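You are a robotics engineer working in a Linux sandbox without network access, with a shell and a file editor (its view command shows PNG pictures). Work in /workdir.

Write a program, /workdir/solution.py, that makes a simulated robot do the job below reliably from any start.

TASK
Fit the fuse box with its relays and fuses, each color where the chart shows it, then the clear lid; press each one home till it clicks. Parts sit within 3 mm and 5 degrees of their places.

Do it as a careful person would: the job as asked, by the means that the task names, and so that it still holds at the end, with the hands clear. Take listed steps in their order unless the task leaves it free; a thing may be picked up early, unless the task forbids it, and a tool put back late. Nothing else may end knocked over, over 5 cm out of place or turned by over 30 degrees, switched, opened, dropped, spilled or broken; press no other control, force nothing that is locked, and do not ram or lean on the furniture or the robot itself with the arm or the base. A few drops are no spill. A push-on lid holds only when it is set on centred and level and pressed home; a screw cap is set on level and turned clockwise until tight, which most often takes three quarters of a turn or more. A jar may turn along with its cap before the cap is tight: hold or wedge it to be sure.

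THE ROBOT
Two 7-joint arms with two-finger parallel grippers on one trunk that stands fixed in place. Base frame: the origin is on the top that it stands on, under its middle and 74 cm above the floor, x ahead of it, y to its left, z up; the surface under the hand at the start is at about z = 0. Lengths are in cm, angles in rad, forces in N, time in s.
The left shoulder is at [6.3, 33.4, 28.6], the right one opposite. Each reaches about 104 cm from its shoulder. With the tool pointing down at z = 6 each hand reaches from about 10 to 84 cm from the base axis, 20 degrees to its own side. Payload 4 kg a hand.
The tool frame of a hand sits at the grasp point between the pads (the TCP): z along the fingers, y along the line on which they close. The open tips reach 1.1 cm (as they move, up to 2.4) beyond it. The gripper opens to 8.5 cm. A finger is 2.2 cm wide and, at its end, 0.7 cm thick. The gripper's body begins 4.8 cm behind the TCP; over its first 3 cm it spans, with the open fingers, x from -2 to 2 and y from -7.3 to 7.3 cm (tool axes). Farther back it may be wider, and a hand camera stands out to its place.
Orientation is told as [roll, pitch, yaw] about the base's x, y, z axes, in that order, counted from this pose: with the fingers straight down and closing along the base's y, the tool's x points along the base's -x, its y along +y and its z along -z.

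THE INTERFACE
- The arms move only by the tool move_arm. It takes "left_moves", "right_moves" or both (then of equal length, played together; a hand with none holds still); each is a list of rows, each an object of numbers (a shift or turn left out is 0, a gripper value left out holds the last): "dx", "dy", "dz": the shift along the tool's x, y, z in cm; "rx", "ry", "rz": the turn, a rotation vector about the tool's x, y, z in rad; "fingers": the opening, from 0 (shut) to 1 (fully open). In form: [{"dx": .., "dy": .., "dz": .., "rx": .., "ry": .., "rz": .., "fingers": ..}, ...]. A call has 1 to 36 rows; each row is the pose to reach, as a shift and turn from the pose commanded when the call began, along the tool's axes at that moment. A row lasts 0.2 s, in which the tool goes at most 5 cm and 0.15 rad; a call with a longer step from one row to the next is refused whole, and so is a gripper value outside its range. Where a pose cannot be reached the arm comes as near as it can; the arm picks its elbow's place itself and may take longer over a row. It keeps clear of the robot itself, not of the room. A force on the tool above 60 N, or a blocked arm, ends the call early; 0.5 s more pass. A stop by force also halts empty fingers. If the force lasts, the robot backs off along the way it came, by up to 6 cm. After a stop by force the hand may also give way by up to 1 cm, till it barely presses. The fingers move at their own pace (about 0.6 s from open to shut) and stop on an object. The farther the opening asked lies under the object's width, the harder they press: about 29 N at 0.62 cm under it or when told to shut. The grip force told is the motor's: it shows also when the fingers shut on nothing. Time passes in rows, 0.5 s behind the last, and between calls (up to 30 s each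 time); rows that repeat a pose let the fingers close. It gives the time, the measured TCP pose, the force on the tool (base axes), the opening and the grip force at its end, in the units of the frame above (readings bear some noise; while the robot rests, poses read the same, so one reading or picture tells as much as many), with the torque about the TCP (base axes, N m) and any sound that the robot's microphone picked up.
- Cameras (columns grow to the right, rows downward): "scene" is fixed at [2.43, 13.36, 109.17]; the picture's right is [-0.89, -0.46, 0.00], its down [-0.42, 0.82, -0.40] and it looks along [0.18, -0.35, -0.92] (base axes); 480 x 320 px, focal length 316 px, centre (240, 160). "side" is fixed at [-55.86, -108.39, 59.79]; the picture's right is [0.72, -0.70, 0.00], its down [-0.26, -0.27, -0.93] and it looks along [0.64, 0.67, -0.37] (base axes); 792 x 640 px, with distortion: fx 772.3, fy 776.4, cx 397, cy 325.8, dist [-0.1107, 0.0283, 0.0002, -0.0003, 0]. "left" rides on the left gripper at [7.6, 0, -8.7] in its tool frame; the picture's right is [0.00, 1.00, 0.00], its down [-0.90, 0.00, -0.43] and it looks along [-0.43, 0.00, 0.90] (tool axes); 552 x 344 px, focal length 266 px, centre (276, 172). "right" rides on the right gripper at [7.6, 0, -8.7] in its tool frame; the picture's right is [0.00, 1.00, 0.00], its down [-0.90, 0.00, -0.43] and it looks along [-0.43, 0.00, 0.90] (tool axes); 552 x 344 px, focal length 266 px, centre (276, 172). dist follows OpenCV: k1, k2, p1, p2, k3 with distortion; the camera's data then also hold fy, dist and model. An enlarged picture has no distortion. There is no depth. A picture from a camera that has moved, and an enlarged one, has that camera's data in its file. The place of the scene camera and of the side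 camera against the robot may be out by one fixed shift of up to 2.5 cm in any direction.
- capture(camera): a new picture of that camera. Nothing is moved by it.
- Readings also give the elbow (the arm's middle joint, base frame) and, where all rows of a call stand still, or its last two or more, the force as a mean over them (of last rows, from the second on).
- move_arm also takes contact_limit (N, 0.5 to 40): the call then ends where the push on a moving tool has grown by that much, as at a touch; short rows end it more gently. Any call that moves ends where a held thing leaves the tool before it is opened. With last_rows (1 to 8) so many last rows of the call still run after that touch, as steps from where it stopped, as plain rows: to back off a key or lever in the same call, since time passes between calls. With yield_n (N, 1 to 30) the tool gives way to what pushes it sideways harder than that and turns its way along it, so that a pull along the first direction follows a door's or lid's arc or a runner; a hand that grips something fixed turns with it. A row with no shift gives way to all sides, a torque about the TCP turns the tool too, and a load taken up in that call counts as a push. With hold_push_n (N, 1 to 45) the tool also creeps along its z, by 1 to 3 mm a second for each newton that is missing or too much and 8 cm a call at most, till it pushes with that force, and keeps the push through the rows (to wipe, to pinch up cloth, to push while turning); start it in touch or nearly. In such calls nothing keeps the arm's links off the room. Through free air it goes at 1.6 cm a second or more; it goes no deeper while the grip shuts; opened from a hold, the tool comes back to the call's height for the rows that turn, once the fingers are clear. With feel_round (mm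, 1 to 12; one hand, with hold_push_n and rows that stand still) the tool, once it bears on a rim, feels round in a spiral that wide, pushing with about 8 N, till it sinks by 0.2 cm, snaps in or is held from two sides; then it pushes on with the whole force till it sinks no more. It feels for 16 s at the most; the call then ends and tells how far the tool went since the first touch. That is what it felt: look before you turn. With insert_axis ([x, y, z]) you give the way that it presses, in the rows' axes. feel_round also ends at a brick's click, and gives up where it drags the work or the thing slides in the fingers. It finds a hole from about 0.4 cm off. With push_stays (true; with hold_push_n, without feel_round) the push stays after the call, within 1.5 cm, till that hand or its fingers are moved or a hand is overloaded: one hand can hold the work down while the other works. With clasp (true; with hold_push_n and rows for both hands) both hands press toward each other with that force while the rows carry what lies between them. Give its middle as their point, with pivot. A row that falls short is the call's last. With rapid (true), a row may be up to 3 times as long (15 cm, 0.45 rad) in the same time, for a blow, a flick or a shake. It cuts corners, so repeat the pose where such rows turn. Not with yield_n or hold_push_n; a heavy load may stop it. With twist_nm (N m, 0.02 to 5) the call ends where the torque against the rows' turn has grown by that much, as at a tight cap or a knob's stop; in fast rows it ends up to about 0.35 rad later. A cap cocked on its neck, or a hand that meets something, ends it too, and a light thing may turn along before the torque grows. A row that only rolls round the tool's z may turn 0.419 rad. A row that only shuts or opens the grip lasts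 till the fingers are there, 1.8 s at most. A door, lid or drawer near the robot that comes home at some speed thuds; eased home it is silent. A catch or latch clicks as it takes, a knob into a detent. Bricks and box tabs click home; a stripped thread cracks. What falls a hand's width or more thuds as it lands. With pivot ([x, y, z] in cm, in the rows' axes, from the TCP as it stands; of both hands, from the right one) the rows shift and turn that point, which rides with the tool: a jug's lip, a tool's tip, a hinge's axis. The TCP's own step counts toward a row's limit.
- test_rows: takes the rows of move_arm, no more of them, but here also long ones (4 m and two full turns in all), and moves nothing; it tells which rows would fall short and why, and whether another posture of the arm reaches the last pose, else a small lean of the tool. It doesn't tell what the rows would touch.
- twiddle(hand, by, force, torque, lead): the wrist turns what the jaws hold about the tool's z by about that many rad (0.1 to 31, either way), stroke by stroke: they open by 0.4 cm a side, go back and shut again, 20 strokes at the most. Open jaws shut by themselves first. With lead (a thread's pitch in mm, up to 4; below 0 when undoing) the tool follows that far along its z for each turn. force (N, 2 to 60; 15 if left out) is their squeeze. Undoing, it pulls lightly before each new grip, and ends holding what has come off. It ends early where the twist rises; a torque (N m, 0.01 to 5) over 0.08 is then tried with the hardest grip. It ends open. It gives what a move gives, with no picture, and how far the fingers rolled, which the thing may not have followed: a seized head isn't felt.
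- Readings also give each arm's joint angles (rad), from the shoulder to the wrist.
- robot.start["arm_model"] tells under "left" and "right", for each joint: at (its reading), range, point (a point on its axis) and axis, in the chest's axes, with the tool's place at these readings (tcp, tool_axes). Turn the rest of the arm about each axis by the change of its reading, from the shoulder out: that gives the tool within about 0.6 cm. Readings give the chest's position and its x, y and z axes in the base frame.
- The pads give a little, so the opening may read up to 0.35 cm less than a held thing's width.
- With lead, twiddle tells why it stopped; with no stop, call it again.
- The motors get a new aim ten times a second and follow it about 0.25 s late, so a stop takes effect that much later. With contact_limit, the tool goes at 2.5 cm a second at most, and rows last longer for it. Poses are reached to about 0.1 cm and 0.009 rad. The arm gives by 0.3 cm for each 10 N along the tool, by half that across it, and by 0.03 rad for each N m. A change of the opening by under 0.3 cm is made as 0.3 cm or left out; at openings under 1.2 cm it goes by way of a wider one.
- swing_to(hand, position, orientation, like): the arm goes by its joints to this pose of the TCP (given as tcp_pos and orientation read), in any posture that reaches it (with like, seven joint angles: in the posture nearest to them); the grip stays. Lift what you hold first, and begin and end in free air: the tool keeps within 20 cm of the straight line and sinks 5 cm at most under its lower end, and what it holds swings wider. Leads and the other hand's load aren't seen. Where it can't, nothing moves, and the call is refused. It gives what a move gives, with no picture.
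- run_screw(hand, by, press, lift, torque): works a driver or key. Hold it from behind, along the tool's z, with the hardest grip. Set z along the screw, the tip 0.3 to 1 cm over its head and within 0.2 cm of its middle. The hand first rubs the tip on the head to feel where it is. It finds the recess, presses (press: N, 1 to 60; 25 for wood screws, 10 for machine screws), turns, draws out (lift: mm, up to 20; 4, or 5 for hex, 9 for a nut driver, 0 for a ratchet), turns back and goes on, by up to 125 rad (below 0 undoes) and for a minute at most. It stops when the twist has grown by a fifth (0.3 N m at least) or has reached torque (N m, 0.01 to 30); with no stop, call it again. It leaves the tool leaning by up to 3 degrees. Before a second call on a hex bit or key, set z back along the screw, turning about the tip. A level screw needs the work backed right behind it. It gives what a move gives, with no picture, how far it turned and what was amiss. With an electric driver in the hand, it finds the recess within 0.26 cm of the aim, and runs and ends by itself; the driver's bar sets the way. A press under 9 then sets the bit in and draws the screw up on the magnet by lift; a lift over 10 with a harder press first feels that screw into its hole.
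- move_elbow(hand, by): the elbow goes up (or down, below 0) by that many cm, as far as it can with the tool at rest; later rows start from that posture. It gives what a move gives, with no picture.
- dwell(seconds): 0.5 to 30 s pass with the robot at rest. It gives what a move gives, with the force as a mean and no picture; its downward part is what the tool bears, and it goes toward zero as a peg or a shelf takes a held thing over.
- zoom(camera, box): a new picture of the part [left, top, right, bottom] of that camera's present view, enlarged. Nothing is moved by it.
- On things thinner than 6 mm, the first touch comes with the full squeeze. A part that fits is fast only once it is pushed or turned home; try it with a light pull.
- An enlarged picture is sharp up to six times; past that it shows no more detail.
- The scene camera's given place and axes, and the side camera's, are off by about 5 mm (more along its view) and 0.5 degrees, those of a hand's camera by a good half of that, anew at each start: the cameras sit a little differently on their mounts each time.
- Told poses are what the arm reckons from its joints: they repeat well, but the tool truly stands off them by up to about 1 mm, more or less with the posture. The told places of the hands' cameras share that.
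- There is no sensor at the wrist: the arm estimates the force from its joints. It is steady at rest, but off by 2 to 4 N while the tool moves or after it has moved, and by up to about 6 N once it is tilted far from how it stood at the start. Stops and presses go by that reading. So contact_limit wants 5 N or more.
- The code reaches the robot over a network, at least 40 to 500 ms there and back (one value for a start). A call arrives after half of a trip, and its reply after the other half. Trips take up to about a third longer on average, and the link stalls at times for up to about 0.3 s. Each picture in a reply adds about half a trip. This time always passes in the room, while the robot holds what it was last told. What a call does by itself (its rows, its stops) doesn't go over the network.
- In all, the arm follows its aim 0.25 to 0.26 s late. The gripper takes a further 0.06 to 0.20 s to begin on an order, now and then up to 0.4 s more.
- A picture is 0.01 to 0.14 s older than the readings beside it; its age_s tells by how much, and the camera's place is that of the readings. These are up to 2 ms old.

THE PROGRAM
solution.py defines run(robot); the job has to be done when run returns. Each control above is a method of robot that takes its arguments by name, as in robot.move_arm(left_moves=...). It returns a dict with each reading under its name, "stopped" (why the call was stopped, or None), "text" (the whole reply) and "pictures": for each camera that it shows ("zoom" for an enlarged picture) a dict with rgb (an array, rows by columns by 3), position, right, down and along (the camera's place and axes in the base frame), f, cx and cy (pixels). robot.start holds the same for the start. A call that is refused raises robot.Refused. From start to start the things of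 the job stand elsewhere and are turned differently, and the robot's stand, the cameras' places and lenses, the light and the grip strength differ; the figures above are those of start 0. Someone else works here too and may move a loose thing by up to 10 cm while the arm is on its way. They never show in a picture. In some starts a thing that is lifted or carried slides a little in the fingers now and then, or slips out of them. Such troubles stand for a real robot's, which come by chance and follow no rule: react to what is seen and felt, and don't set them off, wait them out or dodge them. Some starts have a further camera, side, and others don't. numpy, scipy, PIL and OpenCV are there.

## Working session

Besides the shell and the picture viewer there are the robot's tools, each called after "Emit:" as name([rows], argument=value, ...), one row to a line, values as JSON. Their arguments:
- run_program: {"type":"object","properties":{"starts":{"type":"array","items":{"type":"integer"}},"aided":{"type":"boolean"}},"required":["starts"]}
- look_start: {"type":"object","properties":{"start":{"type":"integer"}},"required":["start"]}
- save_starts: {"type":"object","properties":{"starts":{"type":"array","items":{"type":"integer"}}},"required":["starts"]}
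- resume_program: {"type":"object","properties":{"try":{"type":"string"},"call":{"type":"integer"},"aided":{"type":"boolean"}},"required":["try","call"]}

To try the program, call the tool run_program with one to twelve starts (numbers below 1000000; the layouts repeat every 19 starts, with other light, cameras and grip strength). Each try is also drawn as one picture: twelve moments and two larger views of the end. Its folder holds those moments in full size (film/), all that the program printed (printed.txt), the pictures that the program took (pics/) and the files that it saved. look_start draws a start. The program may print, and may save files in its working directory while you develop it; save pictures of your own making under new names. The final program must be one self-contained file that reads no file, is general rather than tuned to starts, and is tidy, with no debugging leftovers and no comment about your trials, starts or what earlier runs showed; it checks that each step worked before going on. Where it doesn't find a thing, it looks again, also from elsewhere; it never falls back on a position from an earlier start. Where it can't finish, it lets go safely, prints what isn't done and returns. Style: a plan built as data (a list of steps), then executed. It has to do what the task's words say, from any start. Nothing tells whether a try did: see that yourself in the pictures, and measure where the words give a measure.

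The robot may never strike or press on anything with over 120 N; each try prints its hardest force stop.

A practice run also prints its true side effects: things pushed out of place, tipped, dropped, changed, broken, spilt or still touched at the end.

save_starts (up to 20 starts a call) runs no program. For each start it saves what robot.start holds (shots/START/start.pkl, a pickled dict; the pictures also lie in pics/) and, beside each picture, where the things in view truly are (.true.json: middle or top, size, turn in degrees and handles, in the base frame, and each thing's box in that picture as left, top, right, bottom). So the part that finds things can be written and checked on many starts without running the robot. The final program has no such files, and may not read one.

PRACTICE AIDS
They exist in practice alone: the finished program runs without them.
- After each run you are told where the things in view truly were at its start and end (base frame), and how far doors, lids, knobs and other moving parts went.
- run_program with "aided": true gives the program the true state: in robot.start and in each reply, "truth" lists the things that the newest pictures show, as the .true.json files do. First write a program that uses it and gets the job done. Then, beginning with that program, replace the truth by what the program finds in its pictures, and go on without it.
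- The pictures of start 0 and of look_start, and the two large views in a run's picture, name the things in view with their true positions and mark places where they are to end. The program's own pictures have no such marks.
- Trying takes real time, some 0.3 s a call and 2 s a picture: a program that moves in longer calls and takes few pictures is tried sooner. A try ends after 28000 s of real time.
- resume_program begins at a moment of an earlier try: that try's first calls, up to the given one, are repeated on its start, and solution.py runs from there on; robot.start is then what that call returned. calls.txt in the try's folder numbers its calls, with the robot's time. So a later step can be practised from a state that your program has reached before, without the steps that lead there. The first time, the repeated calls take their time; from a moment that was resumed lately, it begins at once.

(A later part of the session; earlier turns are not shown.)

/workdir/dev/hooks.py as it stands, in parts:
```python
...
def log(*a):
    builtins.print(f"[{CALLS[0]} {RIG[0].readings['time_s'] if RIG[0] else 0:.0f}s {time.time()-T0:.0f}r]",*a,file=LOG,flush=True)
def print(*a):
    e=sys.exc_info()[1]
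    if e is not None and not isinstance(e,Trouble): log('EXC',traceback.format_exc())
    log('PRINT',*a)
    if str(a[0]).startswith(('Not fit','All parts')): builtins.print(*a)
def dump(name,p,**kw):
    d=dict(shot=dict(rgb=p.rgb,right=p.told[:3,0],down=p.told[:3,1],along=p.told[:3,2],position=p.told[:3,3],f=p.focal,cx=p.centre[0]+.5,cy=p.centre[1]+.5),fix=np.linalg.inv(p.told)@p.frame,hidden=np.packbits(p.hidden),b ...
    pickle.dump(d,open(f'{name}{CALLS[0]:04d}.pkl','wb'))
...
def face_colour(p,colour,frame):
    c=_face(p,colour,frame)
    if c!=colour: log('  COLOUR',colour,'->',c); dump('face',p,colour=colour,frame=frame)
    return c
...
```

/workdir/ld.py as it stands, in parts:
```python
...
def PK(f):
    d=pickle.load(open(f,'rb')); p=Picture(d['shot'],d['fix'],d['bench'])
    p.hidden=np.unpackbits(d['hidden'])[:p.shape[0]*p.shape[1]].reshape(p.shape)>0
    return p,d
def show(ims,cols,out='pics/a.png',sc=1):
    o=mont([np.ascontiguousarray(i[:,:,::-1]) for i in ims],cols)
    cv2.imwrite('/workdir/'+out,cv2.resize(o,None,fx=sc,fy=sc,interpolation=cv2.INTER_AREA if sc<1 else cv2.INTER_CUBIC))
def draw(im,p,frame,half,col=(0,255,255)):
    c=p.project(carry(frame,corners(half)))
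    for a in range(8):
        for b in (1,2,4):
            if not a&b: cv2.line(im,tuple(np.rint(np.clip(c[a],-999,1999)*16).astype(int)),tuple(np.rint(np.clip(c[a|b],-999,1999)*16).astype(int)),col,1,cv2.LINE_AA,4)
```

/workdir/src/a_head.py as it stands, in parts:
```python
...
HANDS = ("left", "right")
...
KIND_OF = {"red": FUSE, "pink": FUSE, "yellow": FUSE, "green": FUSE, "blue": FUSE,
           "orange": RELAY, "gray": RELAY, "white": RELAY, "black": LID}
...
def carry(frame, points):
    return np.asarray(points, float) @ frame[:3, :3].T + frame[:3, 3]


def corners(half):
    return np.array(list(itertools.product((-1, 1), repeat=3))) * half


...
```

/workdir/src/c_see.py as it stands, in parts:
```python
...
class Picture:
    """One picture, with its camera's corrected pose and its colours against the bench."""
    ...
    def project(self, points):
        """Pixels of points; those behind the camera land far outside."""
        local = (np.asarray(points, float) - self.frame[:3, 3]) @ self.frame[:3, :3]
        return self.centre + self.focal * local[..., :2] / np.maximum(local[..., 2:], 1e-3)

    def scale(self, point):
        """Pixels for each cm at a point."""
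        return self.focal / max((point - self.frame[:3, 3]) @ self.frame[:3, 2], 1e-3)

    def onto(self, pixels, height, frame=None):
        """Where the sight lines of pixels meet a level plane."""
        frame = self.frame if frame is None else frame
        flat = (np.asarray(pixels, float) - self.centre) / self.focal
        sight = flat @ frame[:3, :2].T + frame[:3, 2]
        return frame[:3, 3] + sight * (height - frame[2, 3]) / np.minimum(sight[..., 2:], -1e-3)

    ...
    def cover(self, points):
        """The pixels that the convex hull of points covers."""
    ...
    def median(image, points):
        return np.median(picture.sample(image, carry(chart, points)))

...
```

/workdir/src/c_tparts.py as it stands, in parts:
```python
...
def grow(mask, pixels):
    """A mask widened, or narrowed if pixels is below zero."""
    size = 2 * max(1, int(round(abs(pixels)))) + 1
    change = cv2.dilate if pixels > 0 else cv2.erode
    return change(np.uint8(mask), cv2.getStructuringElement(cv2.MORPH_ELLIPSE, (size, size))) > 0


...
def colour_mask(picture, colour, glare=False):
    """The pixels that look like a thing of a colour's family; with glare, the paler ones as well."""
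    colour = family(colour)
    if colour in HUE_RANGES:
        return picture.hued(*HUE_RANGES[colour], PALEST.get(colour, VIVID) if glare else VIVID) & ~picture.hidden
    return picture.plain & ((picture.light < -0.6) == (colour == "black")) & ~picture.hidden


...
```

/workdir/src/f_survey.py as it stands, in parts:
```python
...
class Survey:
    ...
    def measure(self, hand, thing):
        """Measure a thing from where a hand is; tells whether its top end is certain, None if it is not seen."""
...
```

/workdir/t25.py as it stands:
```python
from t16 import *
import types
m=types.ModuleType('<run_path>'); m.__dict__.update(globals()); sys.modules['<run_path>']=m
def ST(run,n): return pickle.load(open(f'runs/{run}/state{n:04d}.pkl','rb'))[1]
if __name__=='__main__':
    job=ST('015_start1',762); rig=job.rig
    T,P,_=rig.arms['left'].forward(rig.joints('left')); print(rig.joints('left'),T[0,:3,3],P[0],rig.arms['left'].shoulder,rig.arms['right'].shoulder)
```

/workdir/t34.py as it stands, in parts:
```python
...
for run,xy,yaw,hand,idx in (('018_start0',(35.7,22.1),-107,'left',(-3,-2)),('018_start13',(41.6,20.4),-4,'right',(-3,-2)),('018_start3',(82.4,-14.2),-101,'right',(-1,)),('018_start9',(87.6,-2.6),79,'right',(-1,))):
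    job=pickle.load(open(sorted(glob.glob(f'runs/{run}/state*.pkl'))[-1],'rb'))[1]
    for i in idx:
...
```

```bash
cd /workdir; ls runs/020_start19 | grep -v pkl | tr '\n' ' '; cp -r src src_ok1; cat > rep.sh <<'E'
for d in "$@"; do echo "== $d $(tail -1 $d/log.txt | cut -c1-70) moves=$(grep -c MOVE $d/log.txt)"; grep -E "PRINT|EXC|COLOUR|heard (thud|pop)|MISS|stopped|grip 0.0" $d/log.txt | grep -v "All parts" | sed 's/; the commanded pose is now the measured one//' | cut -c1-170; done
E
bash rep.sh runs/020_*
```

```text
calls.txt film film.png log.txt pics printed.txt solution.py == runs/020_start19 [848 1897s 1441r] PRINT All parts and the lid have clicked home. moves=44
[219 509s 390r]   grip 0.0
[248 575s 439r]   grip 0.0
[249 577s 440r] PRINT fit socket 4: the fingers did not close on the gray relay
[252 582s 443r] PRINT fit socket 4: the gray relay is not where it was
== runs/020_start22 [956 2156s 1580r] PRINT All parts and the lid have clicked home. moves=43
[68 130s 99r]   COLOUR gray -> white
[78 148s 111r]   grip 0.0
[79 150s 112r] PRINT fit socket 1: the fingers did not close on the gray relay
[82 155s 115r] PRINT fit socket 1: the gray relay is not where it was
[139 231s 174r]   COLOUR gray -> None
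[142 234s 177r]   COLOUR gray -> None
[142 234s 177r] PRINT fit socket 1: the gray relay is not to be made out
[145 239s 181r]   COLOUR white -> gray
[148 242s 184r]   COLOUR gray -> None
[154 251s 191r]   COLOUR gray -> None
[154 251s 191r] PRINT fit socket 1: the gray relay is not to be made out
[157 257s 196r]   COLOUR gray -> white
[160 259s 199r]   COLOUR white -> gray
[163 263s 203r]   COLOUR gray -> None
[166 268s 206r]   COLOUR gray -> None
[166 268s 206r] PRINT fit socket 1: the gray relay is not to be made out
[169 273s 210r]   COLOUR gray -> white
[178 283s 220r] PRINT fit socket 1: the white relay is not to be made out
[181 288s 224r]   COLOUR white -> None
[184 291s 227r] PRINT fit socket 1: the white relay is not to be made out
[303 611s 468r]   COLOUR white -> gray
[317 650s 498r]   COLOUR white -> gray
[322 664s 505r]   heard thud
[322 664s 505r]   stopped stopped (left hand): the held thing left the tool
[322 664s 505r]   MISS left [-16.45   0.08   2.13   0.    -0.    -1.87] [49.54 17.89 15.03] [ 0.33  0.53 -0.    1.69  0.01  0.93 -0.64] [2.2, 2.6, -1.0] []
[323 666s 506r] PRINT fit socket 3: the left hand did not get there: stopped (left hand): the held thing left the tool
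[386 802s 608r]   heard thud
[386 802s 608r]   stopped stopped (left hand): the held thing left the tool
[386 802s 608r]   MISS left [-14.27  -4.12   3.08  -0.    -0.     0.95] [48.95 15.71 14.07] [ 0.47  0.54  0.13  1.7  -0.08  0.9   2.21] [2.3, 3.3, -1.1] []
[387 803s 609r] PRINT fit socket 4: the left hand did not get there: stopped (left hand): the held thing left the tool
[812 1844s 1339r]   stopped stopped (right hand): the held thing left the tool
[812 1844s 1339r]   MISS right [ 7.08 -7.3   7.33 -0.1  -0.54  0.14] [22.41 10.54  9.66] [ 1.14  0.54  0.12  1.99 -0.65  0.51  1.44] [0.0, -1.5, 0.0] []
[813 1850s 1343r] PRINT fit socket 13: the right hand did not get there: stopped (right hand): the held thing left the tool
== runs/020_start25 [937 2078s 1629r] PRINT All parts and the lid have clicked home. moves=48
[71 126s 105r]   COLOUR gray -> white
[71 126s 105r] PRINT fit socket 1: the white relay is not as it was
[125 260s 206r]   grip 0.0
[197 451s 349r]   COLOUR white -> gray
[197 451s 349r] PRINT fit socket 3: the gray relay is not as it was
[255 587s 459r]   heard thud
[255 587s 459r]   stopped stopped (right hand): the held thing left the tool
[255 587s 459r]   MISS right [-0.04  0.01  0.02 -0.   -0.    0.  ] [21.43 20.62 32.88] [ 1.09  0.46 -0.79  1.6   1.12  1.22  1.44] [-0.4, -1.4, -2.6] []
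[256 590s 461r] PRINT fit socket 4: the right hand did not get there: stopped (right hand): the held thing left the tool
[313 683s 553r]   COLOUR gray -> None
[316 687s 557r]   COLOUR gray -> None
[316 687s 557r] PRINT fit socket 4: the gray relay is not to be made out
[316 687s 559r] PRINT fit socket 4: the bench has no free spot
[316 687s 561r] PRINT fit socket 4: the bench has no free spot
[316 687s 564r] PRINT fit socket 4: the bench has no free spot
[316 687s 566r] PRINT fit socket 4: the bench has no free spot
[316 687s 568r] PRINT fit socket 4: the bench has no free spot
[316 687s 571r] PRINT fit socket 4: the bench has no free spot
[402 890s 737r]   COLOUR pink -> None
[456 1008s 833r]   heard thud
[456 1008s 833r]   stopped stopped (left hand): the held thing left the tool
[456 1008s 833r]   MISS left [ 9.89  3.51  1.16 -0.01  0.01 -0.01] [20.15 -7.9  14.67] [ 0.71  0.62 -0.79  1.78  0.5   0.96 -0.14] [1.4, 1.1, 0.3] []
[457 1010s 834r] PRINT fit socket 7: the left hand did not get there: stopped (left hand): the held thing left the tool
[641 1433s 1155r]   COLOUR red -> pink
[842 1854s 1469r]   COLOUR gray -> None
[845 1856s 1472r]   COLOUR gray -> None
[845 1856s 1472r] PRINT fit what is left: the gray relay is not to be made out
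[848 1860s 1475r]   COLOUR gray -> None
[851 1862s 1477r]   COLOUR gray -> None
[851 1862s 1477r] PRINT fit what is left: the gray relay is not to be made out
== runs/020_start28 [806 1757s 1375r] PRINT All parts and the lid have clicked home. moves=40
[181 416s 309r]   stopped stopped in row 5 (left hand): the held thing left the tool
[181 416s 309r]   MISS left [-0.03  0.04  3.75  0.   -0.   -0.  ] [50.13 27.77  7.49] [-0.28  1.03 -0.01  1.34 -0.56  1.48  2.62] [-2.2, -0.1, -3.5] []
[181 416s 309r] PRINT fit socket 3: the left hand did not get there: stopped in row 5 (left hand): the held thing left the tool
[345 748s 578r]   stopped stopped (left hand): the held thing left the tool
[345 748s 578r]   MISS left [-0.81 -5.67 -0.13 -0.38 -0.58  0.62] [40.99 -8.23  8.64] [ 0.85  0.69 -0.18  1.69  0.49  0.65 -1.17] [-1.1, 0.1, -1.5] []
[346 753s 581r] PRINT fit socket 6: the left hand did not get there: stopped (left hand): the held thing left the tool
[517 1101s 864r]   heard thud
[517 1101s 864r]   stopped stopped (right hand): the held thing left the tool
[517 1101s 864r]   MISS right [ 0.05 -0.07 -0.02  0.   -0.   -0.02] [30.09  5.99 11.6 ] [ 1.02  0.57  0.01  1.75 -0.01  0.82 -2.03] [0.9, -0.2, 0.7] []
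[518 1104s 866r] PRINT fit socket 9: the right hand did not get there: stopped (right hand): the held thing left the tool
== runs/020_start32 [742 1877s 1393r] PRINT All parts and the lid have clicked home. moves=39
[221 565s 429r] PRINT fit socket 4: the left arm finds no way to the gray relay
== runs/020_start35 [800 1843s 1386r] PRINT All parts and the lid have clicked home. moves=41
[151 306s 231r]   grip 0.0
[152 308s 232r] PRINT fit socket 3: the fingers did not close on the white relay
[156 315s 237r] PRINT fit socket 3: the white relay is not where it was
[208 445s 338r]   grip 0.0
[220 474s 360r] PRINT fit socket 3: the white relay did not click home
[629 1432s 1088r] PRINT fit socket 12: the yellow fuse is not to be made out
```

```bash
cd /workdir && cat > t35.py <<'E'
from t16 import *
ims=[]
for f in sorted(sum([glob.glob(g) for g in sys.argv[1:]],[])):
    p,d=PK(f); fr=d['frame']; col=d['colour']; im=p.rgb.copy(); draw(im,p,fr,KIND_OF[col].half,(0,255,0))
    tr=[t for t in d['truth'] or [] if np.linalg.norm(np.array(t['centre'][:2])-fr[:2,3])<2]
    half=np.array(KIND_OF[col].half); tops=carry(fr,corners(half)); face=grow(p.cover(tops[tops[:,2]>fr[2,3]]),-.15*p.scale(fr[:3,3]))&~p.hidden
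    whole=p.cover(tops); ar=grow(whole,1.2*p.scale(fr[:3,3]))&~whole&p.wood&~p.hidden
    g=np.percentile(p.light[ar],75) if ar.any() else 0
    u=p.project(fr[:3,3]).astype(int); cr=np.pad(im,((150,150),(150,150),(0,0)))[u[1]:u[1]+300,u[0]:u[0]+300].copy()
    if cr.shape[:2]!=(300,300) or not face.any(): continue
    cv2.putText(cr,f"{f[14:16]}/{f[-8:-4]} T:{tr[0]['name'] if tr else '-'} ->{face_colour(p,col,fr)}",(2,16),0,.55,(255,255,0),2)
    cv2.putText(cr,f"L{np.percentile(p.light[face],60)-g:.2f} t{np.median(p.tint[face],0).round(2)} b{p.bench[0].round(2)}",(2,292),0,.45,(0,255,255),1); ims.append(cr)
show(ims[:28],7,sc=.72)
E
python3 t35.py 'runs/020*/face*.pkl'
```

```text
(no output)
```

View /workdir/pics/a.png

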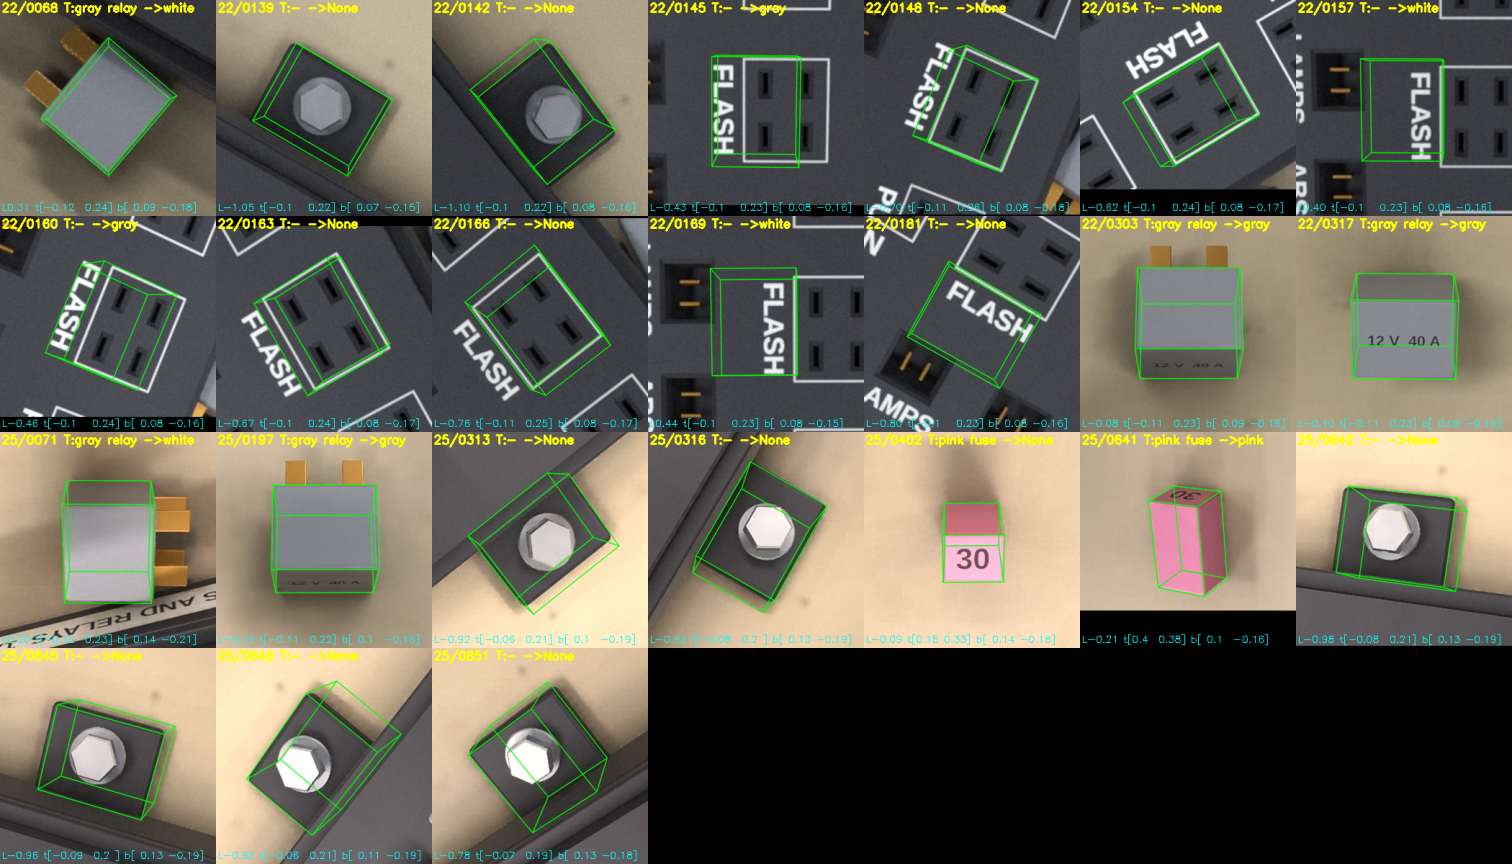

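```bash
cd /workdir && cat > t36.py <<'E'
from t25 import *
from PIL import Image
import re
def pic(f):
    j=json.load(open(f[:-4]+'.json')); j['rgb']=np.array(Image.open(f).convert('RGB')); return j
def looks(run,pat):
    job=pickle.load(open(sorted(glob.glob(f'{run}/state*.pkl'))[-1],'rb'))[1]
    calls=[l.split() for l in open(f'{run}/calls.txt') if l[0].isdigit()]
    shots=[int(c[0]) for c in calls if c[3] in('capture','zoom')]
    files=[f for f in sorted(glob.glob(f'{run}/pics/*.png')) if not os.path.basename(f).startswith('000')]
    # time -> file
    refused=0; out=[]
    zs=[(int(c[0]),float(c[1])) for c in calls if c[3]=='zoom']; zf=[f for f in files if 'zoom' in f]; assert len(zs)==len(zf),(len(zs),len(zf))
    for l in open(f'{run}/log.txt'):
        if 'refused' in l: refused+=1
        m=re.match(r'\[(\d+) (\d+)s.*measure (\w+) fit=([\d.]+) certain=\w+ \| true (\w+) \w+ d=\[([^\]]*)\] zz=(\S+)',l)
        if not m or m[5] not in pat or np.abs(np.array(m[6].split(),float)).max()>.6: continue
        n=int(m[1]); c=[i for i,z in enumerate(zs) if z[0] in(n,n+refused) and abs(z[1]-int(m[2]))<1]
        if not c: continue
        f=zf[c[0]]; w=files[files.index(f)-1]; hand=os.path.basename(w).split('_')[1][:-4]
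        if hand not in HANDS: continue
        wide=Picture(pic(w),job.rig.fix[hand],job.rig.bench[hand]); p=Picture(pic(f),job.rig.fix[hand],wide.bench)
        pt=p.onto(np.array(p.shape[::-1])/2,1.2); fr,fit,_=measure(p,m[5],pt,0)
        if fit>.35 and face_colour(p,m[5],fr): out.append((run[-7:],n,m[5],p,fr,wide))
    return out
if __name__=='__main__':
    D=[]
    for run in sys.argv[2:]:
        for r,n,c,p,fr,wide in looks(run,('gray','white','red','pink')):
            k=KIND_OF[c]; tops=carry(fr,corners(k.half)); s=p.scale(fr[:3,3]); face=grow(p.cover(tops[tops[:,2]>fr[2,3]]),-.15*s)&colour_mask(p,c,True); whole=p.cover(tops)
            dist=cv2.distanceTransform(np.uint8(~whole),cv2.DIST_L2,5)/s
            pc=lambda a,q=(10,25,50,75,90):np.percentile(a,q) if len(a) else np.full(len(q),np.nan)
            body=grow(whole,-.15*s)&colour_mask(p,c,True)
            D.append(dict(run=r,n=n,c=c,up=fr[2,2]>.9,face=pc(p.light[face]),hue=pc(p.hue[face]),bhue=pc(p.hue[body]),viv=pc(p.vivid[face]),near=pc(p.light[p.wood&(dist>0)&(dist<1.2)]),far=pc(p.light[p.wood&(dist>1.2)&(dist<3.5)]),all=pc(p.light[p.wood]),bench=p.bench,view=-p.frame[2,2],pos=fr[:2,3]))
    pickle.dump(D,open(sys.argv[1],'wb'))
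E
(python3 t36.py dev/c1.pkl runs/020_start19 runs/020_start22 runs/020_start25 runs/015_start1 > o1.txt 2>&1 &); python3 t36.py dev/c2.pkl runs/020_start28 runs/020_start32 runs/020_start35 runs/015_start4; sleep 20; while pgrep -f t36.py >/dev/null; do sleep 2; done; cat o1.txt
cat > t37.py <<'E'
import pickle,glob,numpy as np
np.set_printoptions(precision=2,suppress=True,linewidth=200)
D=sum([pickle.load(open(f,'rb')) for f in glob.glob('dev/c?.pkl')],[])
def rep(name,f,a,b):
    A=np.sort([f(d) for d in D if d['c']==a]); B=np.sort([f(d) for d in D if d['c']==b]); print(name,a,len(A),A[0].round(2),np.median(A).round(2),A[-6:],b,len(B),B[:6],np.median(B).round(2))
for i in (1,2):
  for ref,j in (('near',3),('near',4),('far',2),('far',3),('far',4),('all',3),('all',4)): rep(f'face{i}-{ref}{j}',lambda d:d['face'][i]-d[ref][j],'gray','white')
for i in (1,2,3): rep(f'hue{i}',lambda d:d['hue'][i],'red','pink'); rep(f'bhue{i}',lambda d:d['bhue'][i],'red','pink')
rep('viv',lambda d:-d['viv'][3],'red','pink')
E
python3 t37.py
```

```text
Traceback (most recent call last):
  File "/workdir/t36.py", line 29, in <module>
    for r,n,c,p,fr,wide in looks(run,('gray','white','red','pink')):
                           ~~~~~^^^^^^^^^^^^^^^^^^^^^^^^^^^^^^^^^^^
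  File "/workdir/t36.py", line 7, in looks
    job=pickle.load(open(sorted(glob.glob(f'{run}/state*.pkl'))[-1],'rb'))[1]
        ~~~~~~~~~~~^^^^^^^^^^^^^^^^^^^^^^^^^^^^^^^^^^^^^^^^^^^^^^^^^^^^^^^
TypeError: Kind.__new__() missing 1 required positional argument: 'push'Traceback (most recent call last):
  File "/workdir/t36.py", line 29, in <module>
    for r,n,c,p,fr,wide in looks(run,('gray','white','red','pink')):
                           ~~~~~^^^^^^^^^^^^^^^^^^^^^^^^^^^^^^^^^^^
  File "/workdir/t36.py", line 7, in looks
    job=pickle.load(open(sorted(glob.glob(f'{run}/state*.pkl'))[-1],'rb'))[1]
        ~~~~~~~~~~~^^^^^^^^^^^^^^^^^^^^^^^^^^^^^^^^^^^^^^^^^^^^^^^^^^^^^^^
TypeError: Kind.__new__() missing 1 required positional argument: 'push'
Traceback (most recent call last):
  File "/workdir/t37.py", line 7, in <module>
    for ref,j in (('near',3),('near',4),('far',2),('far',3),('far',4),('all',3),('all',4)): rep(f'face{i}-{ref}{j}',lambda d:d['face'][i]-d[ref][j],'gray','white')
                                                                                            ~~~^^^^^^^^^^^^^^^^^^^^^^^^^^^^^^^^^^^^^^^^^^^^^^^^^^^^^^^^^^^^^^^^^^^^
  File "/workdir/t37.py", line 5, in rep
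    A=np.sort([f(d) for d in D if d['c']==a]); B=np.sort([f(d) for d in D if d['c']==b]); print(name,a,len(A),A[0].round(2),np.median(A).round(2),A[-6:],b,len(B),B[:6],np.median(B).round(2))
                                                                                                              ~^^^
IndexError: index 0 is out of bounds for axis 0 with size 0
```

```bash
cd /workdir && (python3 t36.py dev/c1.pkl runs/020_start19 runs/020_start22 runs/020_start25 > o1.txt 2>&1 &); python3 t36.py dev/c2.pkl runs/020_start28 runs/020_start32 runs/020_start35; sleep 5; while pgrep -f "t36.py dev/c1" | grep -v $$ | head -1 | xargs -r ps -o comm= -p | grep -q python; do sleep 2; done; sleep 15; cat o1.txt; python3 t37.py
```

```text
face1-near3 gray 52 -0.36 -0.08 [0.06 0.06 0.07 0.28 0.32 0.38] white 26 [0.24 0.25 0.26 0.28 0.29 0.29] nan
face1-near4 gray 52 -0.4 -0.13 [-0.03 -0.01 -0.01  0.11  0.17  0.29] white 26 [0.21 0.23 0.23 0.25 0.26 0.26] nan
face1-far2 gray 52 -0.44 -0.11 [0.01 0.01 0.02 0.05 0.13 0.32] white 26 [0.23 0.23 0.24 0.24 0.24 0.25] 0.27
face1-far3 gray 52 -0.46 -0.19 [-0.06 -0.05 -0.04 -0.03 -0.02  0.28] white 26 [0.18 0.2  0.2  0.2  0.21 0.21] 0.24
face1-far4 gray 52 -0.48 -0.23 [-0.12 -0.12 -0.09 -0.07 -0.05  0.26] white 26 [0.15 0.18 0.18 0.18 0.19 0.19] 0.23
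face1-all3 gray 52 -0.47 -0.18 [-0.04 -0.04 -0.04 -0.02 -0.    0.27] white 26 [0.19 0.2  0.2  0.21 0.21 0.21] 0.25
face1-all4 gray 52 -0.51 -0.23 [-0.11 -0.11 -0.09 -0.07 -0.04  0.23] white 26 [0.15 0.18 0.18 0.18 0.19 0.19] 0.23
face2-near3 gray 52 -0.3 -0.07 [0.07 0.16 0.19 0.31 0.32 0.41] white 26 [0.25 0.26 0.27 0.29 0.29 0.3 ] nan
face2-near4 gray 52 -0.33 -0.12 [0.01 0.07 0.08 0.14 0.2  0.29] white 26 [0.22 0.23 0.24 0.25 0.26 0.26] nan
face2-far2 gray 52 -0.31 -0.1 [0.04 0.05 0.06 0.08 0.16 0.33] white 26 [0.23 0.25 0.25 0.25 0.26 0.26] 0.28
face2-far3 gray 52 -0.33 -0.17 [-0.05 -0.05 -0.03  0.01  0.01  0.28] white 26 [0.18 0.2  0.2  0.21 0.22 0.23] 0.25
face2-far4 gray 52 -0.36 -0.21 [-0.11 -0.11 -0.07 -0.04 -0.01  0.26] white 26 [0.16 0.18 0.19 0.19 0.2  0.22] 0.23
face2-all3 gray 52 -0.34 -0.16 [-0.04 -0.03 -0.03  0.01  0.03  0.28] white 26 [0.2  0.2  0.21 0.22 0.23 0.23] 0.26
face2-all4 gray 52 -0.38 -0.21 [-0.11 -0.11 -0.08 -0.04 -0.01  0.24] white 26 [0.16 0.18 0.19 0.2  0.21 0.21] 0.23
hue1 red 45 -7.1 -3.97 [-3.28 -3.21 -2.97 -2.92 -2.83 17.78] pink 42 [14.24 15.15 17.06 17.59 17.63 17.96] 20.45
bhue1 red 45 -17.61 -8.16 [-4.12 -4.04 -3.91 -3.9  -3.24  6.14] pink 42 [3.3  5.   5.56 7.53 7.81 8.6 ] 14.94
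hue2 red 45 -6.69 -3.6 [-2.9  -2.73 -2.67 -2.52 -2.22 18.25] pink 42 [14.54 15.67 17.29 17.83 17.92 18.3 ] 20.74
bhue2 red 45 -11.36 -3.98 [-3.41 -3.11 -3.1  -3.07 -2.78 17.37] pink 42 [14.42 15.37 16.77 16.94 17.37 17.49] 20.3
hue3 red 45 -6.25 -3.11 [-2.27 -2.18 -2.08 -2.04 -1.56 18.55] pink 42 [14.84 16.2  17.53 18.02 18.26 18.64] 20.97
bhue3 red 45 -6.37 -3.34 [-2.63 -2.61 -2.43 -2.42 -2.02 18.33] pink 42 [14.82 16.11 17.36 17.87 18.14 18.47] 20.88
viv red 45 -1.42 -1.2 [-0.85 -0.82 -0.8  -0.71 -0.53 -0.48] pink 42 [-0.62 -0.62 -0.61 -0.61 -0.61 -0.61] -0.57
```

```bash
cd /workdir && python3 - <<'E'
exec(open('t37.py').read().split('def rep')[0])
for d in D:
    if (d['c']=='gray' and d['face'][1]-d['far'][4]>-.08) or (d['c']=='red' and d['hue'][2]>0): print(d['run'],d['n'],d['c'],d['up'],d['face'],d['far'],round(d['view'],2),d['pos'])
E
grep -n "^\[6[34][0-9] " runs/020_start25/log.txt | cut -c1-170; echo; sed -n '/STEP fit socket 4/,/STEP fit socket 5/p' runs/020_start25/log.txt | cut -c1-330 | uniq -f3 | head -40
```

```text
start22 68 gray False [0.1  0.18 0.21 0.22 0.23] [-0.27 -0.16  0.13  0.21  0.23] 0.99 [54.35 -3.81]
start22 317 gray False [-0.01  0.27  0.3   0.31  0.31] [-0.3  -0.19  0.14  0.29  0.34] 0.9 [54.16 -3.83]
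start22 377 gray True [0.32 0.32 0.33 0.33 0.33] [-0.23 -0.15  0.    0.05  0.07] 0.9 [60.02 20.94]
start22 508 red True [-0.54 -0.16 -0.15 -0.14 -0.13] [-0.05 -0.02 -0.    0.02  0.05] 0.9 [47.95 23.91]
261:[631 1414s 1143r]   measure pink fit=0.70 certain=False | true pink fuse d=[0.02 0.02 0.  ] zz=-1.000 xx=-1.000 tilt=90
262:[638 1428s 1151r]   measure pink fit=0.79 certain=True | true pink fuse d=[-0.17 -0.03  0.  ] zz=1.000 xx=1.000 tilt=90
263:[641 1433s 1155r]   measure red fit=0.79 certain=True | true pink fuse d=[-0.15 -0.    0.  ] zz=1.000 xx=1.000 tilt=90
264:[641 1433s 1155r]   COLOUR red -> pink
265:[641 1433s 1156r] MOVE pink fuse [ 31.15 -33.9    0.7 ] left -> [ 12.   -15.     1.45] up cost 4.9 slant 0.78 w 1.7

[245 566s 445r] STEP fit socket 4
[245 566s 445r] MOVE gray relay [26.97 23.87  1.2 ] right -> [15.   18.    2.33] up cost 4.9 slant 0.72 w 3.0
[250 575s 451r]   measure gray fit=0.72 certain=True | true gray relay d=[-0.27 -0.18  0.  ] zz=1.000 xx=1.000 tilt=90
[252 581s 455r]   lower 8 h=0.02 calls=1
[253 582s 456r]   grip 3.0
[255 587s 459r]   heard thud
[255 587s 459r]   stopped stopped (right hand): the held thing left the tool; the commanded pose is now the measured one
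[255 587s 459r]   MISS right [-0.04  0.01  0.02 -0.   -0.    0.  ] [21.43 20.62 32.88] [ 1.09  0.46 -0.79  1.6   1.12  1.22  1.44] [-0.4, -1.4, -2.6] []
[256 590s 461r] PRINT fit socket 4: the right hand did not get there: stopped (right hand): the held thing left the tool; the commanded pose is now the measured one
[262 597s 469r]   note new [('gray', 45.0, 19.1, 1.4)] gone [] moved []
[263 597s 469r]   note new [] gone [('red', -11.0, 25.1, 0.8)] moved []
[278 603s 480r]   measure gray fit=0.78 certain=True | true gray relay d=[-0.04 -0.    0.  ] zz=1.000 xx=-1.000 tilt=180
[281 610s 490r]   measure black fit=0.74 certain=True | true clear lid d=[ 0.08 -0.07  0.  ] zz=1.000 xx=1.000 tilt=0
[281 610s 493r] MOVE lid [43.08 33.53  4.95] left -> [33.   24.    4.95] up cost 18.6 slant 0.00 w 1.36
[285 618s 500r]   measure black fit=0.79 certain=True | true clear lid d=[-0.08  0.07  0.  ] zz=1.000 xx=1.000 tilt=0
[287 626s 505r]   lower 8 h=0.03 calls=1
[288 627s 506r]   grip 1.4
[293 643s 519r]   lower 5 h=0.39 calls=1
[295 646s 524r] MOVE lid [33.   24.    4.95] left -> [33.   24.    4.95] up cost 18.4 slant 0.00 w 1.36
[298 650s 527r]   note new [('gray', 24.2, 14.8, 1.4)] gone [] moved []
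[299 650s 528r]   measure black fit=0.75 certain=True | true clear lid d=[-0.15  0.11  0.  ] zz=1.000 xx=1.000 tilt=0
[301 658s 532r]   lower 8 h=-0.05 calls=1
[302 659s 533r]   grip 1.4
[308 674s 546r]   lower 5 h=0.72 calls=2
[313 683s 553r]   measure gray fit=0.35 certain=True | true gray relay d=[-4.24  4.86 -3.  ] zz=1.000 xx=0.001 tilt=0
[313 683s 553r]   COLOUR gray -> None
[316 687s 557r]   measure gray fit=0.44 certain=False | true gray relay d=[-3.73  5.24 -3.  ] zz=1.000 xx=-0.008 tilt=0
[316 687s 557r]   COLOUR gray -> None
[316 687s 557r] PRINT fit socket 4: the gray relay is not to be made out
[316 687s 559r] PRINT fit socket 4: the bench has no free spot
[316 687s 571r] STEP fit socket 5
```

```bash
cd /workdir && sed -n '/^\[19[0-9] /,/STEP fit socket 4/p' runs/020_start35/log.txt | cut -c1-190; echo; grep -B8 -A4 "grip 0.0" runs/020_start19/log.txt | head -13| cut -c1-190; echo;  grep -B6 -A4 "grip 0.0" runs/020_start25/log.txt | cut -c1-190; grep -h "push/feel 2[02]\|push/feel 34" runs/020*/log.txt | awk '{for(i=1;i<=NF;i++) if($i=="z") z=$(i+1); print $5,z,($0~/True/),($0~/force on the tool/)}' | sort | uniq -c | tr '\n' ';'
```

```text
[190 393s 293r] MOVE white relay [42.    3.    2.33] right -> [ 28.56 -10.45   5.3 ] up cost 1.2 slant 0.00 w 3.0
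[194 400s 298r]   measure white fit=0.74 certain=True | true white relay d=[ 0.06 -0.08  0.  ] zz=1.000 xx=1.000 tilt=0
[196 406s 302r]   lower 8 h=-0.02 calls=1
[197 407s 303r]   grip 2.99
[201 414s 311r]   box [-0.    0.01] -0.05  | true white relay d=[0.21 0.02 0.04] zz=1.000 xx=1.000 tilt=0
[203 422s 317r]   lower 6 h=1.04 calls=1
[204 439s 333r]   push/feel 24 went [0.56 0.06 0.48] z 7.64 w 2.99 False [-0.5, 1.3, 9.3] 
[205 442s 335r]   push/feel 22 went [0.01 0.   0.03] z 7.61 w 2.99 False [-1.1, 2.4, 0.0] ): the force on the tool change
[208 445s 338r]   grip 0.0
[209 448s 339r]   lower 6 h=0.82 calls=1
[210 451s 341r]   push/feel 20 went [ 0.02 -0.08  0.02] z 9.56 w 0.0 False [-0.5, -0.9, 0.9] ): the force on the tool change
[212 455s 344r]   lower 6 h=0.82 calls=1
[213 458s 347r]   push/feel 26 went [-0.04 -0.1   0.04] z 9.55 w 0.0 False [-0.3, 0.1, 2.6] ): the force on the tool change
[215 462s 350r]   lower 6 h=0.80 calls=1
[216 465s 353r]   push/feel 32 went [ 0.05 -0.01  0.03] z 9.52 w 0.0 False [-1.1, -0.9, 0.5] ): the force on the tool change
[218 469s 355r]   lower 6 h=0.75 calls=1
[219 473s 360r]   push/feel 38 went [ 0.08 -0.03  0.02] z 9.48 w 0.0 False [0.2, 1.0, 1.5] ): the force on the tool change
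[220 474s 360r] PRINT fit socket 3: the white relay did not click home
[221 475s 363r] MOVE white relay [ 28.56 -10.45   5.83] right -> [ 28.56 -10.45   5.3 ] up cost 0.8 slant 0.00 w 2.4
[225 482s 367r]   measure white fit=0.48 certain=True | true white relay d=[0.24 0.09 0.1 ] zz=0.996 xx=-1.000 tilt=5
[227 488s 370r]   lower 8 h=0.06 calls=1
[228 489s 371r]   grip 2.48
[232 492s 375r]   box [-0.    0.01] -0.04  | true white relay d=[0.07 0.15 0.17] zz=0.999 xx=1.000 tilt=3
[234 500s 381r]   lower 6 h=1.13 calls=1
[235 503s 383r]   heard snap
[235 503s 383r]   push/feel 24 went [ 0.1  -0.09  0.93] z 7.38 w 2.39 True [-1.5, -0.3, 1.5] : it sank and bears again, or i
[236 505s 386r]   push/feel 22 went [-0.   -0.    0.01] z 7.37 w 2.39 True [-1.6, -0.6, 1.1] ): the force on the tool change
[238 509s 388r] STEP fit socket 4

[200 452s 339r] MOVE white relay [18.   15.    2.33] right -> [ 33.61 -10.34   5.3 ] up cost 1.5 slant 0.00 w 3.0
[204 459s 344r]   measure white fit=0.83 certain=True | true white relay d=[0.13 0.14 0.  ] zz=1.000 xx=-1.000 tilt=0
[206 465s 349r]   lower 8 h=-0.02 calls=1
[207 467s 350r]   grip 3.0
[211 474s 358r]   box [0.02 0.02] 0.02  | true white relay d=[ 0.06 -0.04  0.08] zz=1.000 xx=1.000 tilt=0
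[213 482s 365r]   lower 6 h=0.99 calls=1
[214 499s 381r]   push/feel 24 went [-0.03  0.    0.67] z 7.41 w 3.04 False [-9.3, -5.3, 11.2] 
[216 504s 387r]   push/feel 22 went [-0.41 -0.01  1.  ] z 6.4 w 3.04 False [-1.5, -3.1, 7.3] 
[219 509s 390r]   grip 0.0
[220 512s 392r]   lower 6 h=0.51 calls=1
[221 515s 395r]   heard snap
[221 515s 395r]   push/feel 20 went [0.06 0.01 0.25] z 9.02 w 0.0 True [0.4, 3.0, 4.1] ): the force on the tool change
[223 518s 397r] STEP fit socket 4

[113 218s 171r]   lower 8 h=-0.06 calls=1
[114 220s 172r]   grip 3.0
[118 228s 180r]   box [0.02 0.01] 0.06  | true gray relay d=[0.04 0.04 0.06] zz=1.000 xx=1.000 tilt=0
[120 237s 186r]   lower 6 h=0.78 calls=1
[121 254s 201r]   push/feel 24 went [-0.    0.01  0.4 ] z 7.42 w 3.0 False [-4.4, 1.5, 4.8] 
[122 257s 204r]   push/feel 22 went [0.   0.01 0.01] z 7.41 w 3.0 False [-0.1, -1.1, -0.4] ): the force on the tool change
[125 260s 206r]   grip 0.0
[126 264s 208r]   lower 6 h=0.49 calls=1
[127 268s 210r]   heard snap
[127 268s 210r]   push/feel 20 went [-0.11 -0.04  0.27] z 8.98 w 0.0 True [-0.3, -1.8, 1.4] ): the force on the tool change
[129 270s 212r] STEP fit socket 2
      1 20 6.53 1 1;      2 20 6.76 1 1;      4 20 6.77 1 1;      3 20 6.78 1 1;      6 20 6.79 1 1;      8 20 6.8 1 1;      7 20 6.81 1 1;      6 20 6.82 1 1;     13 20 6.83 1 1;      3 20 6.84 1 1;      4 20 6.85 1 1;      1 20 6.86 1 1;      1 20 6.96 1 1;      1 20 7.01 1 1;      1 20 8.98 1 1;      1 20 9.02 1 1;      1 20 9.56 0 1;      1 22 6.4 0 0;      2 22 7.08 1 1;      1 22 7.09 1 1;      1 22 7.1 1 1;      4 22 7.11 1 1;      1 22 7.12 1 1;      2 22 7.13 1 1;      1 22 7.14 1 1;      1 22 7.15 1 1;      1 22 7.16 1 1;      2 22 7.17 1 1;      1 22 7.2 1 1;      2 22 7.21 1 1;      1 22 7.25 1 1;      1 22 7.33 1 1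;      1 22 7.37 1 1;      1 22 7.41 0 1;      1 22 7.61 0 1;      2 34 10.11 1 1;      1 34 10.14 1 1;      1 34 10.18 1 1;      1 34 9.94 1 1;      1 34 9.96 1 1;
```

```bash
cd /workdir && ls && wc -l src/*.py && cat mk && cat ed.py
```

```text
both.sh
dev
ed.py
ld.py
m.py
mk
mont.py
o1.txt
o2.txt
ov.py
ov.txt
pics
pk.py
rep.sh
runs
shots
solution.py
src
src_bak1
src_ok1
start0
t1.py
t10.py
t11.py
t12.py
t13.py
t14.py
t15.py
t16.py
t17.py
t18.py
t19.py
t2.py
t20.py
t21.py
t22.py
t23.py
t24.py
t25.py
t26.py
t27.py
t28.py
t29.py
t3.py
t30.py
t31.py
t32.py
t33.py
t34.py
t35.py
t36.py
t37.py
t4.py
t5.py
t6.py
t7.py
t8.py
t9.py
u.py
  116 src/a_head.py
  249 src/b_arm.py
  234 src/c_see.py
  227 src/c_tparts.py
  132 src/d_rig.py
  247 src/e_place.py
  207 src/f_survey.py
  198 src/g_plan.py
  141 src/h_work.py
  153 src/i_job.py
 1904 total
#!/bin/bash
cd /workdir; python3 - "$@" <<'P'
import sys,glob
parts=[open(f).read().strip('\n') for f in sorted(glob.glob('src/*.py'))+sys.argv[1:]]
open('solution.py','w').write('\n\n\n'.join(parts)+'\n')
P
python3 -c "import ast;ast.parse(open('/workdir/solution.py').read())"
def sub(f,a,b,n=1):
    f=f if '/' in f else __import__('glob').glob(f'/workdir/src/{f}*')[0]
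    s=open(f).read(); assert s.count(a)>=1,(f,a); assert n!=1 or s.count(a)==1,(f,a,s.count(a)); open(f,'w').write(s.replace(a,b))
def between(f,a,b,new):
    f=f if '/' in f else __import__('glob').glob(f'/workdir/src/{f}*')[0]
    s=open(f).read(); assert s.count(a)==1,(f,a,s.count(a)); i=s.index(a); j=s.index(b,i) if b else len(s); open(f,'w').write(s[:i]+new+s[j:])
```

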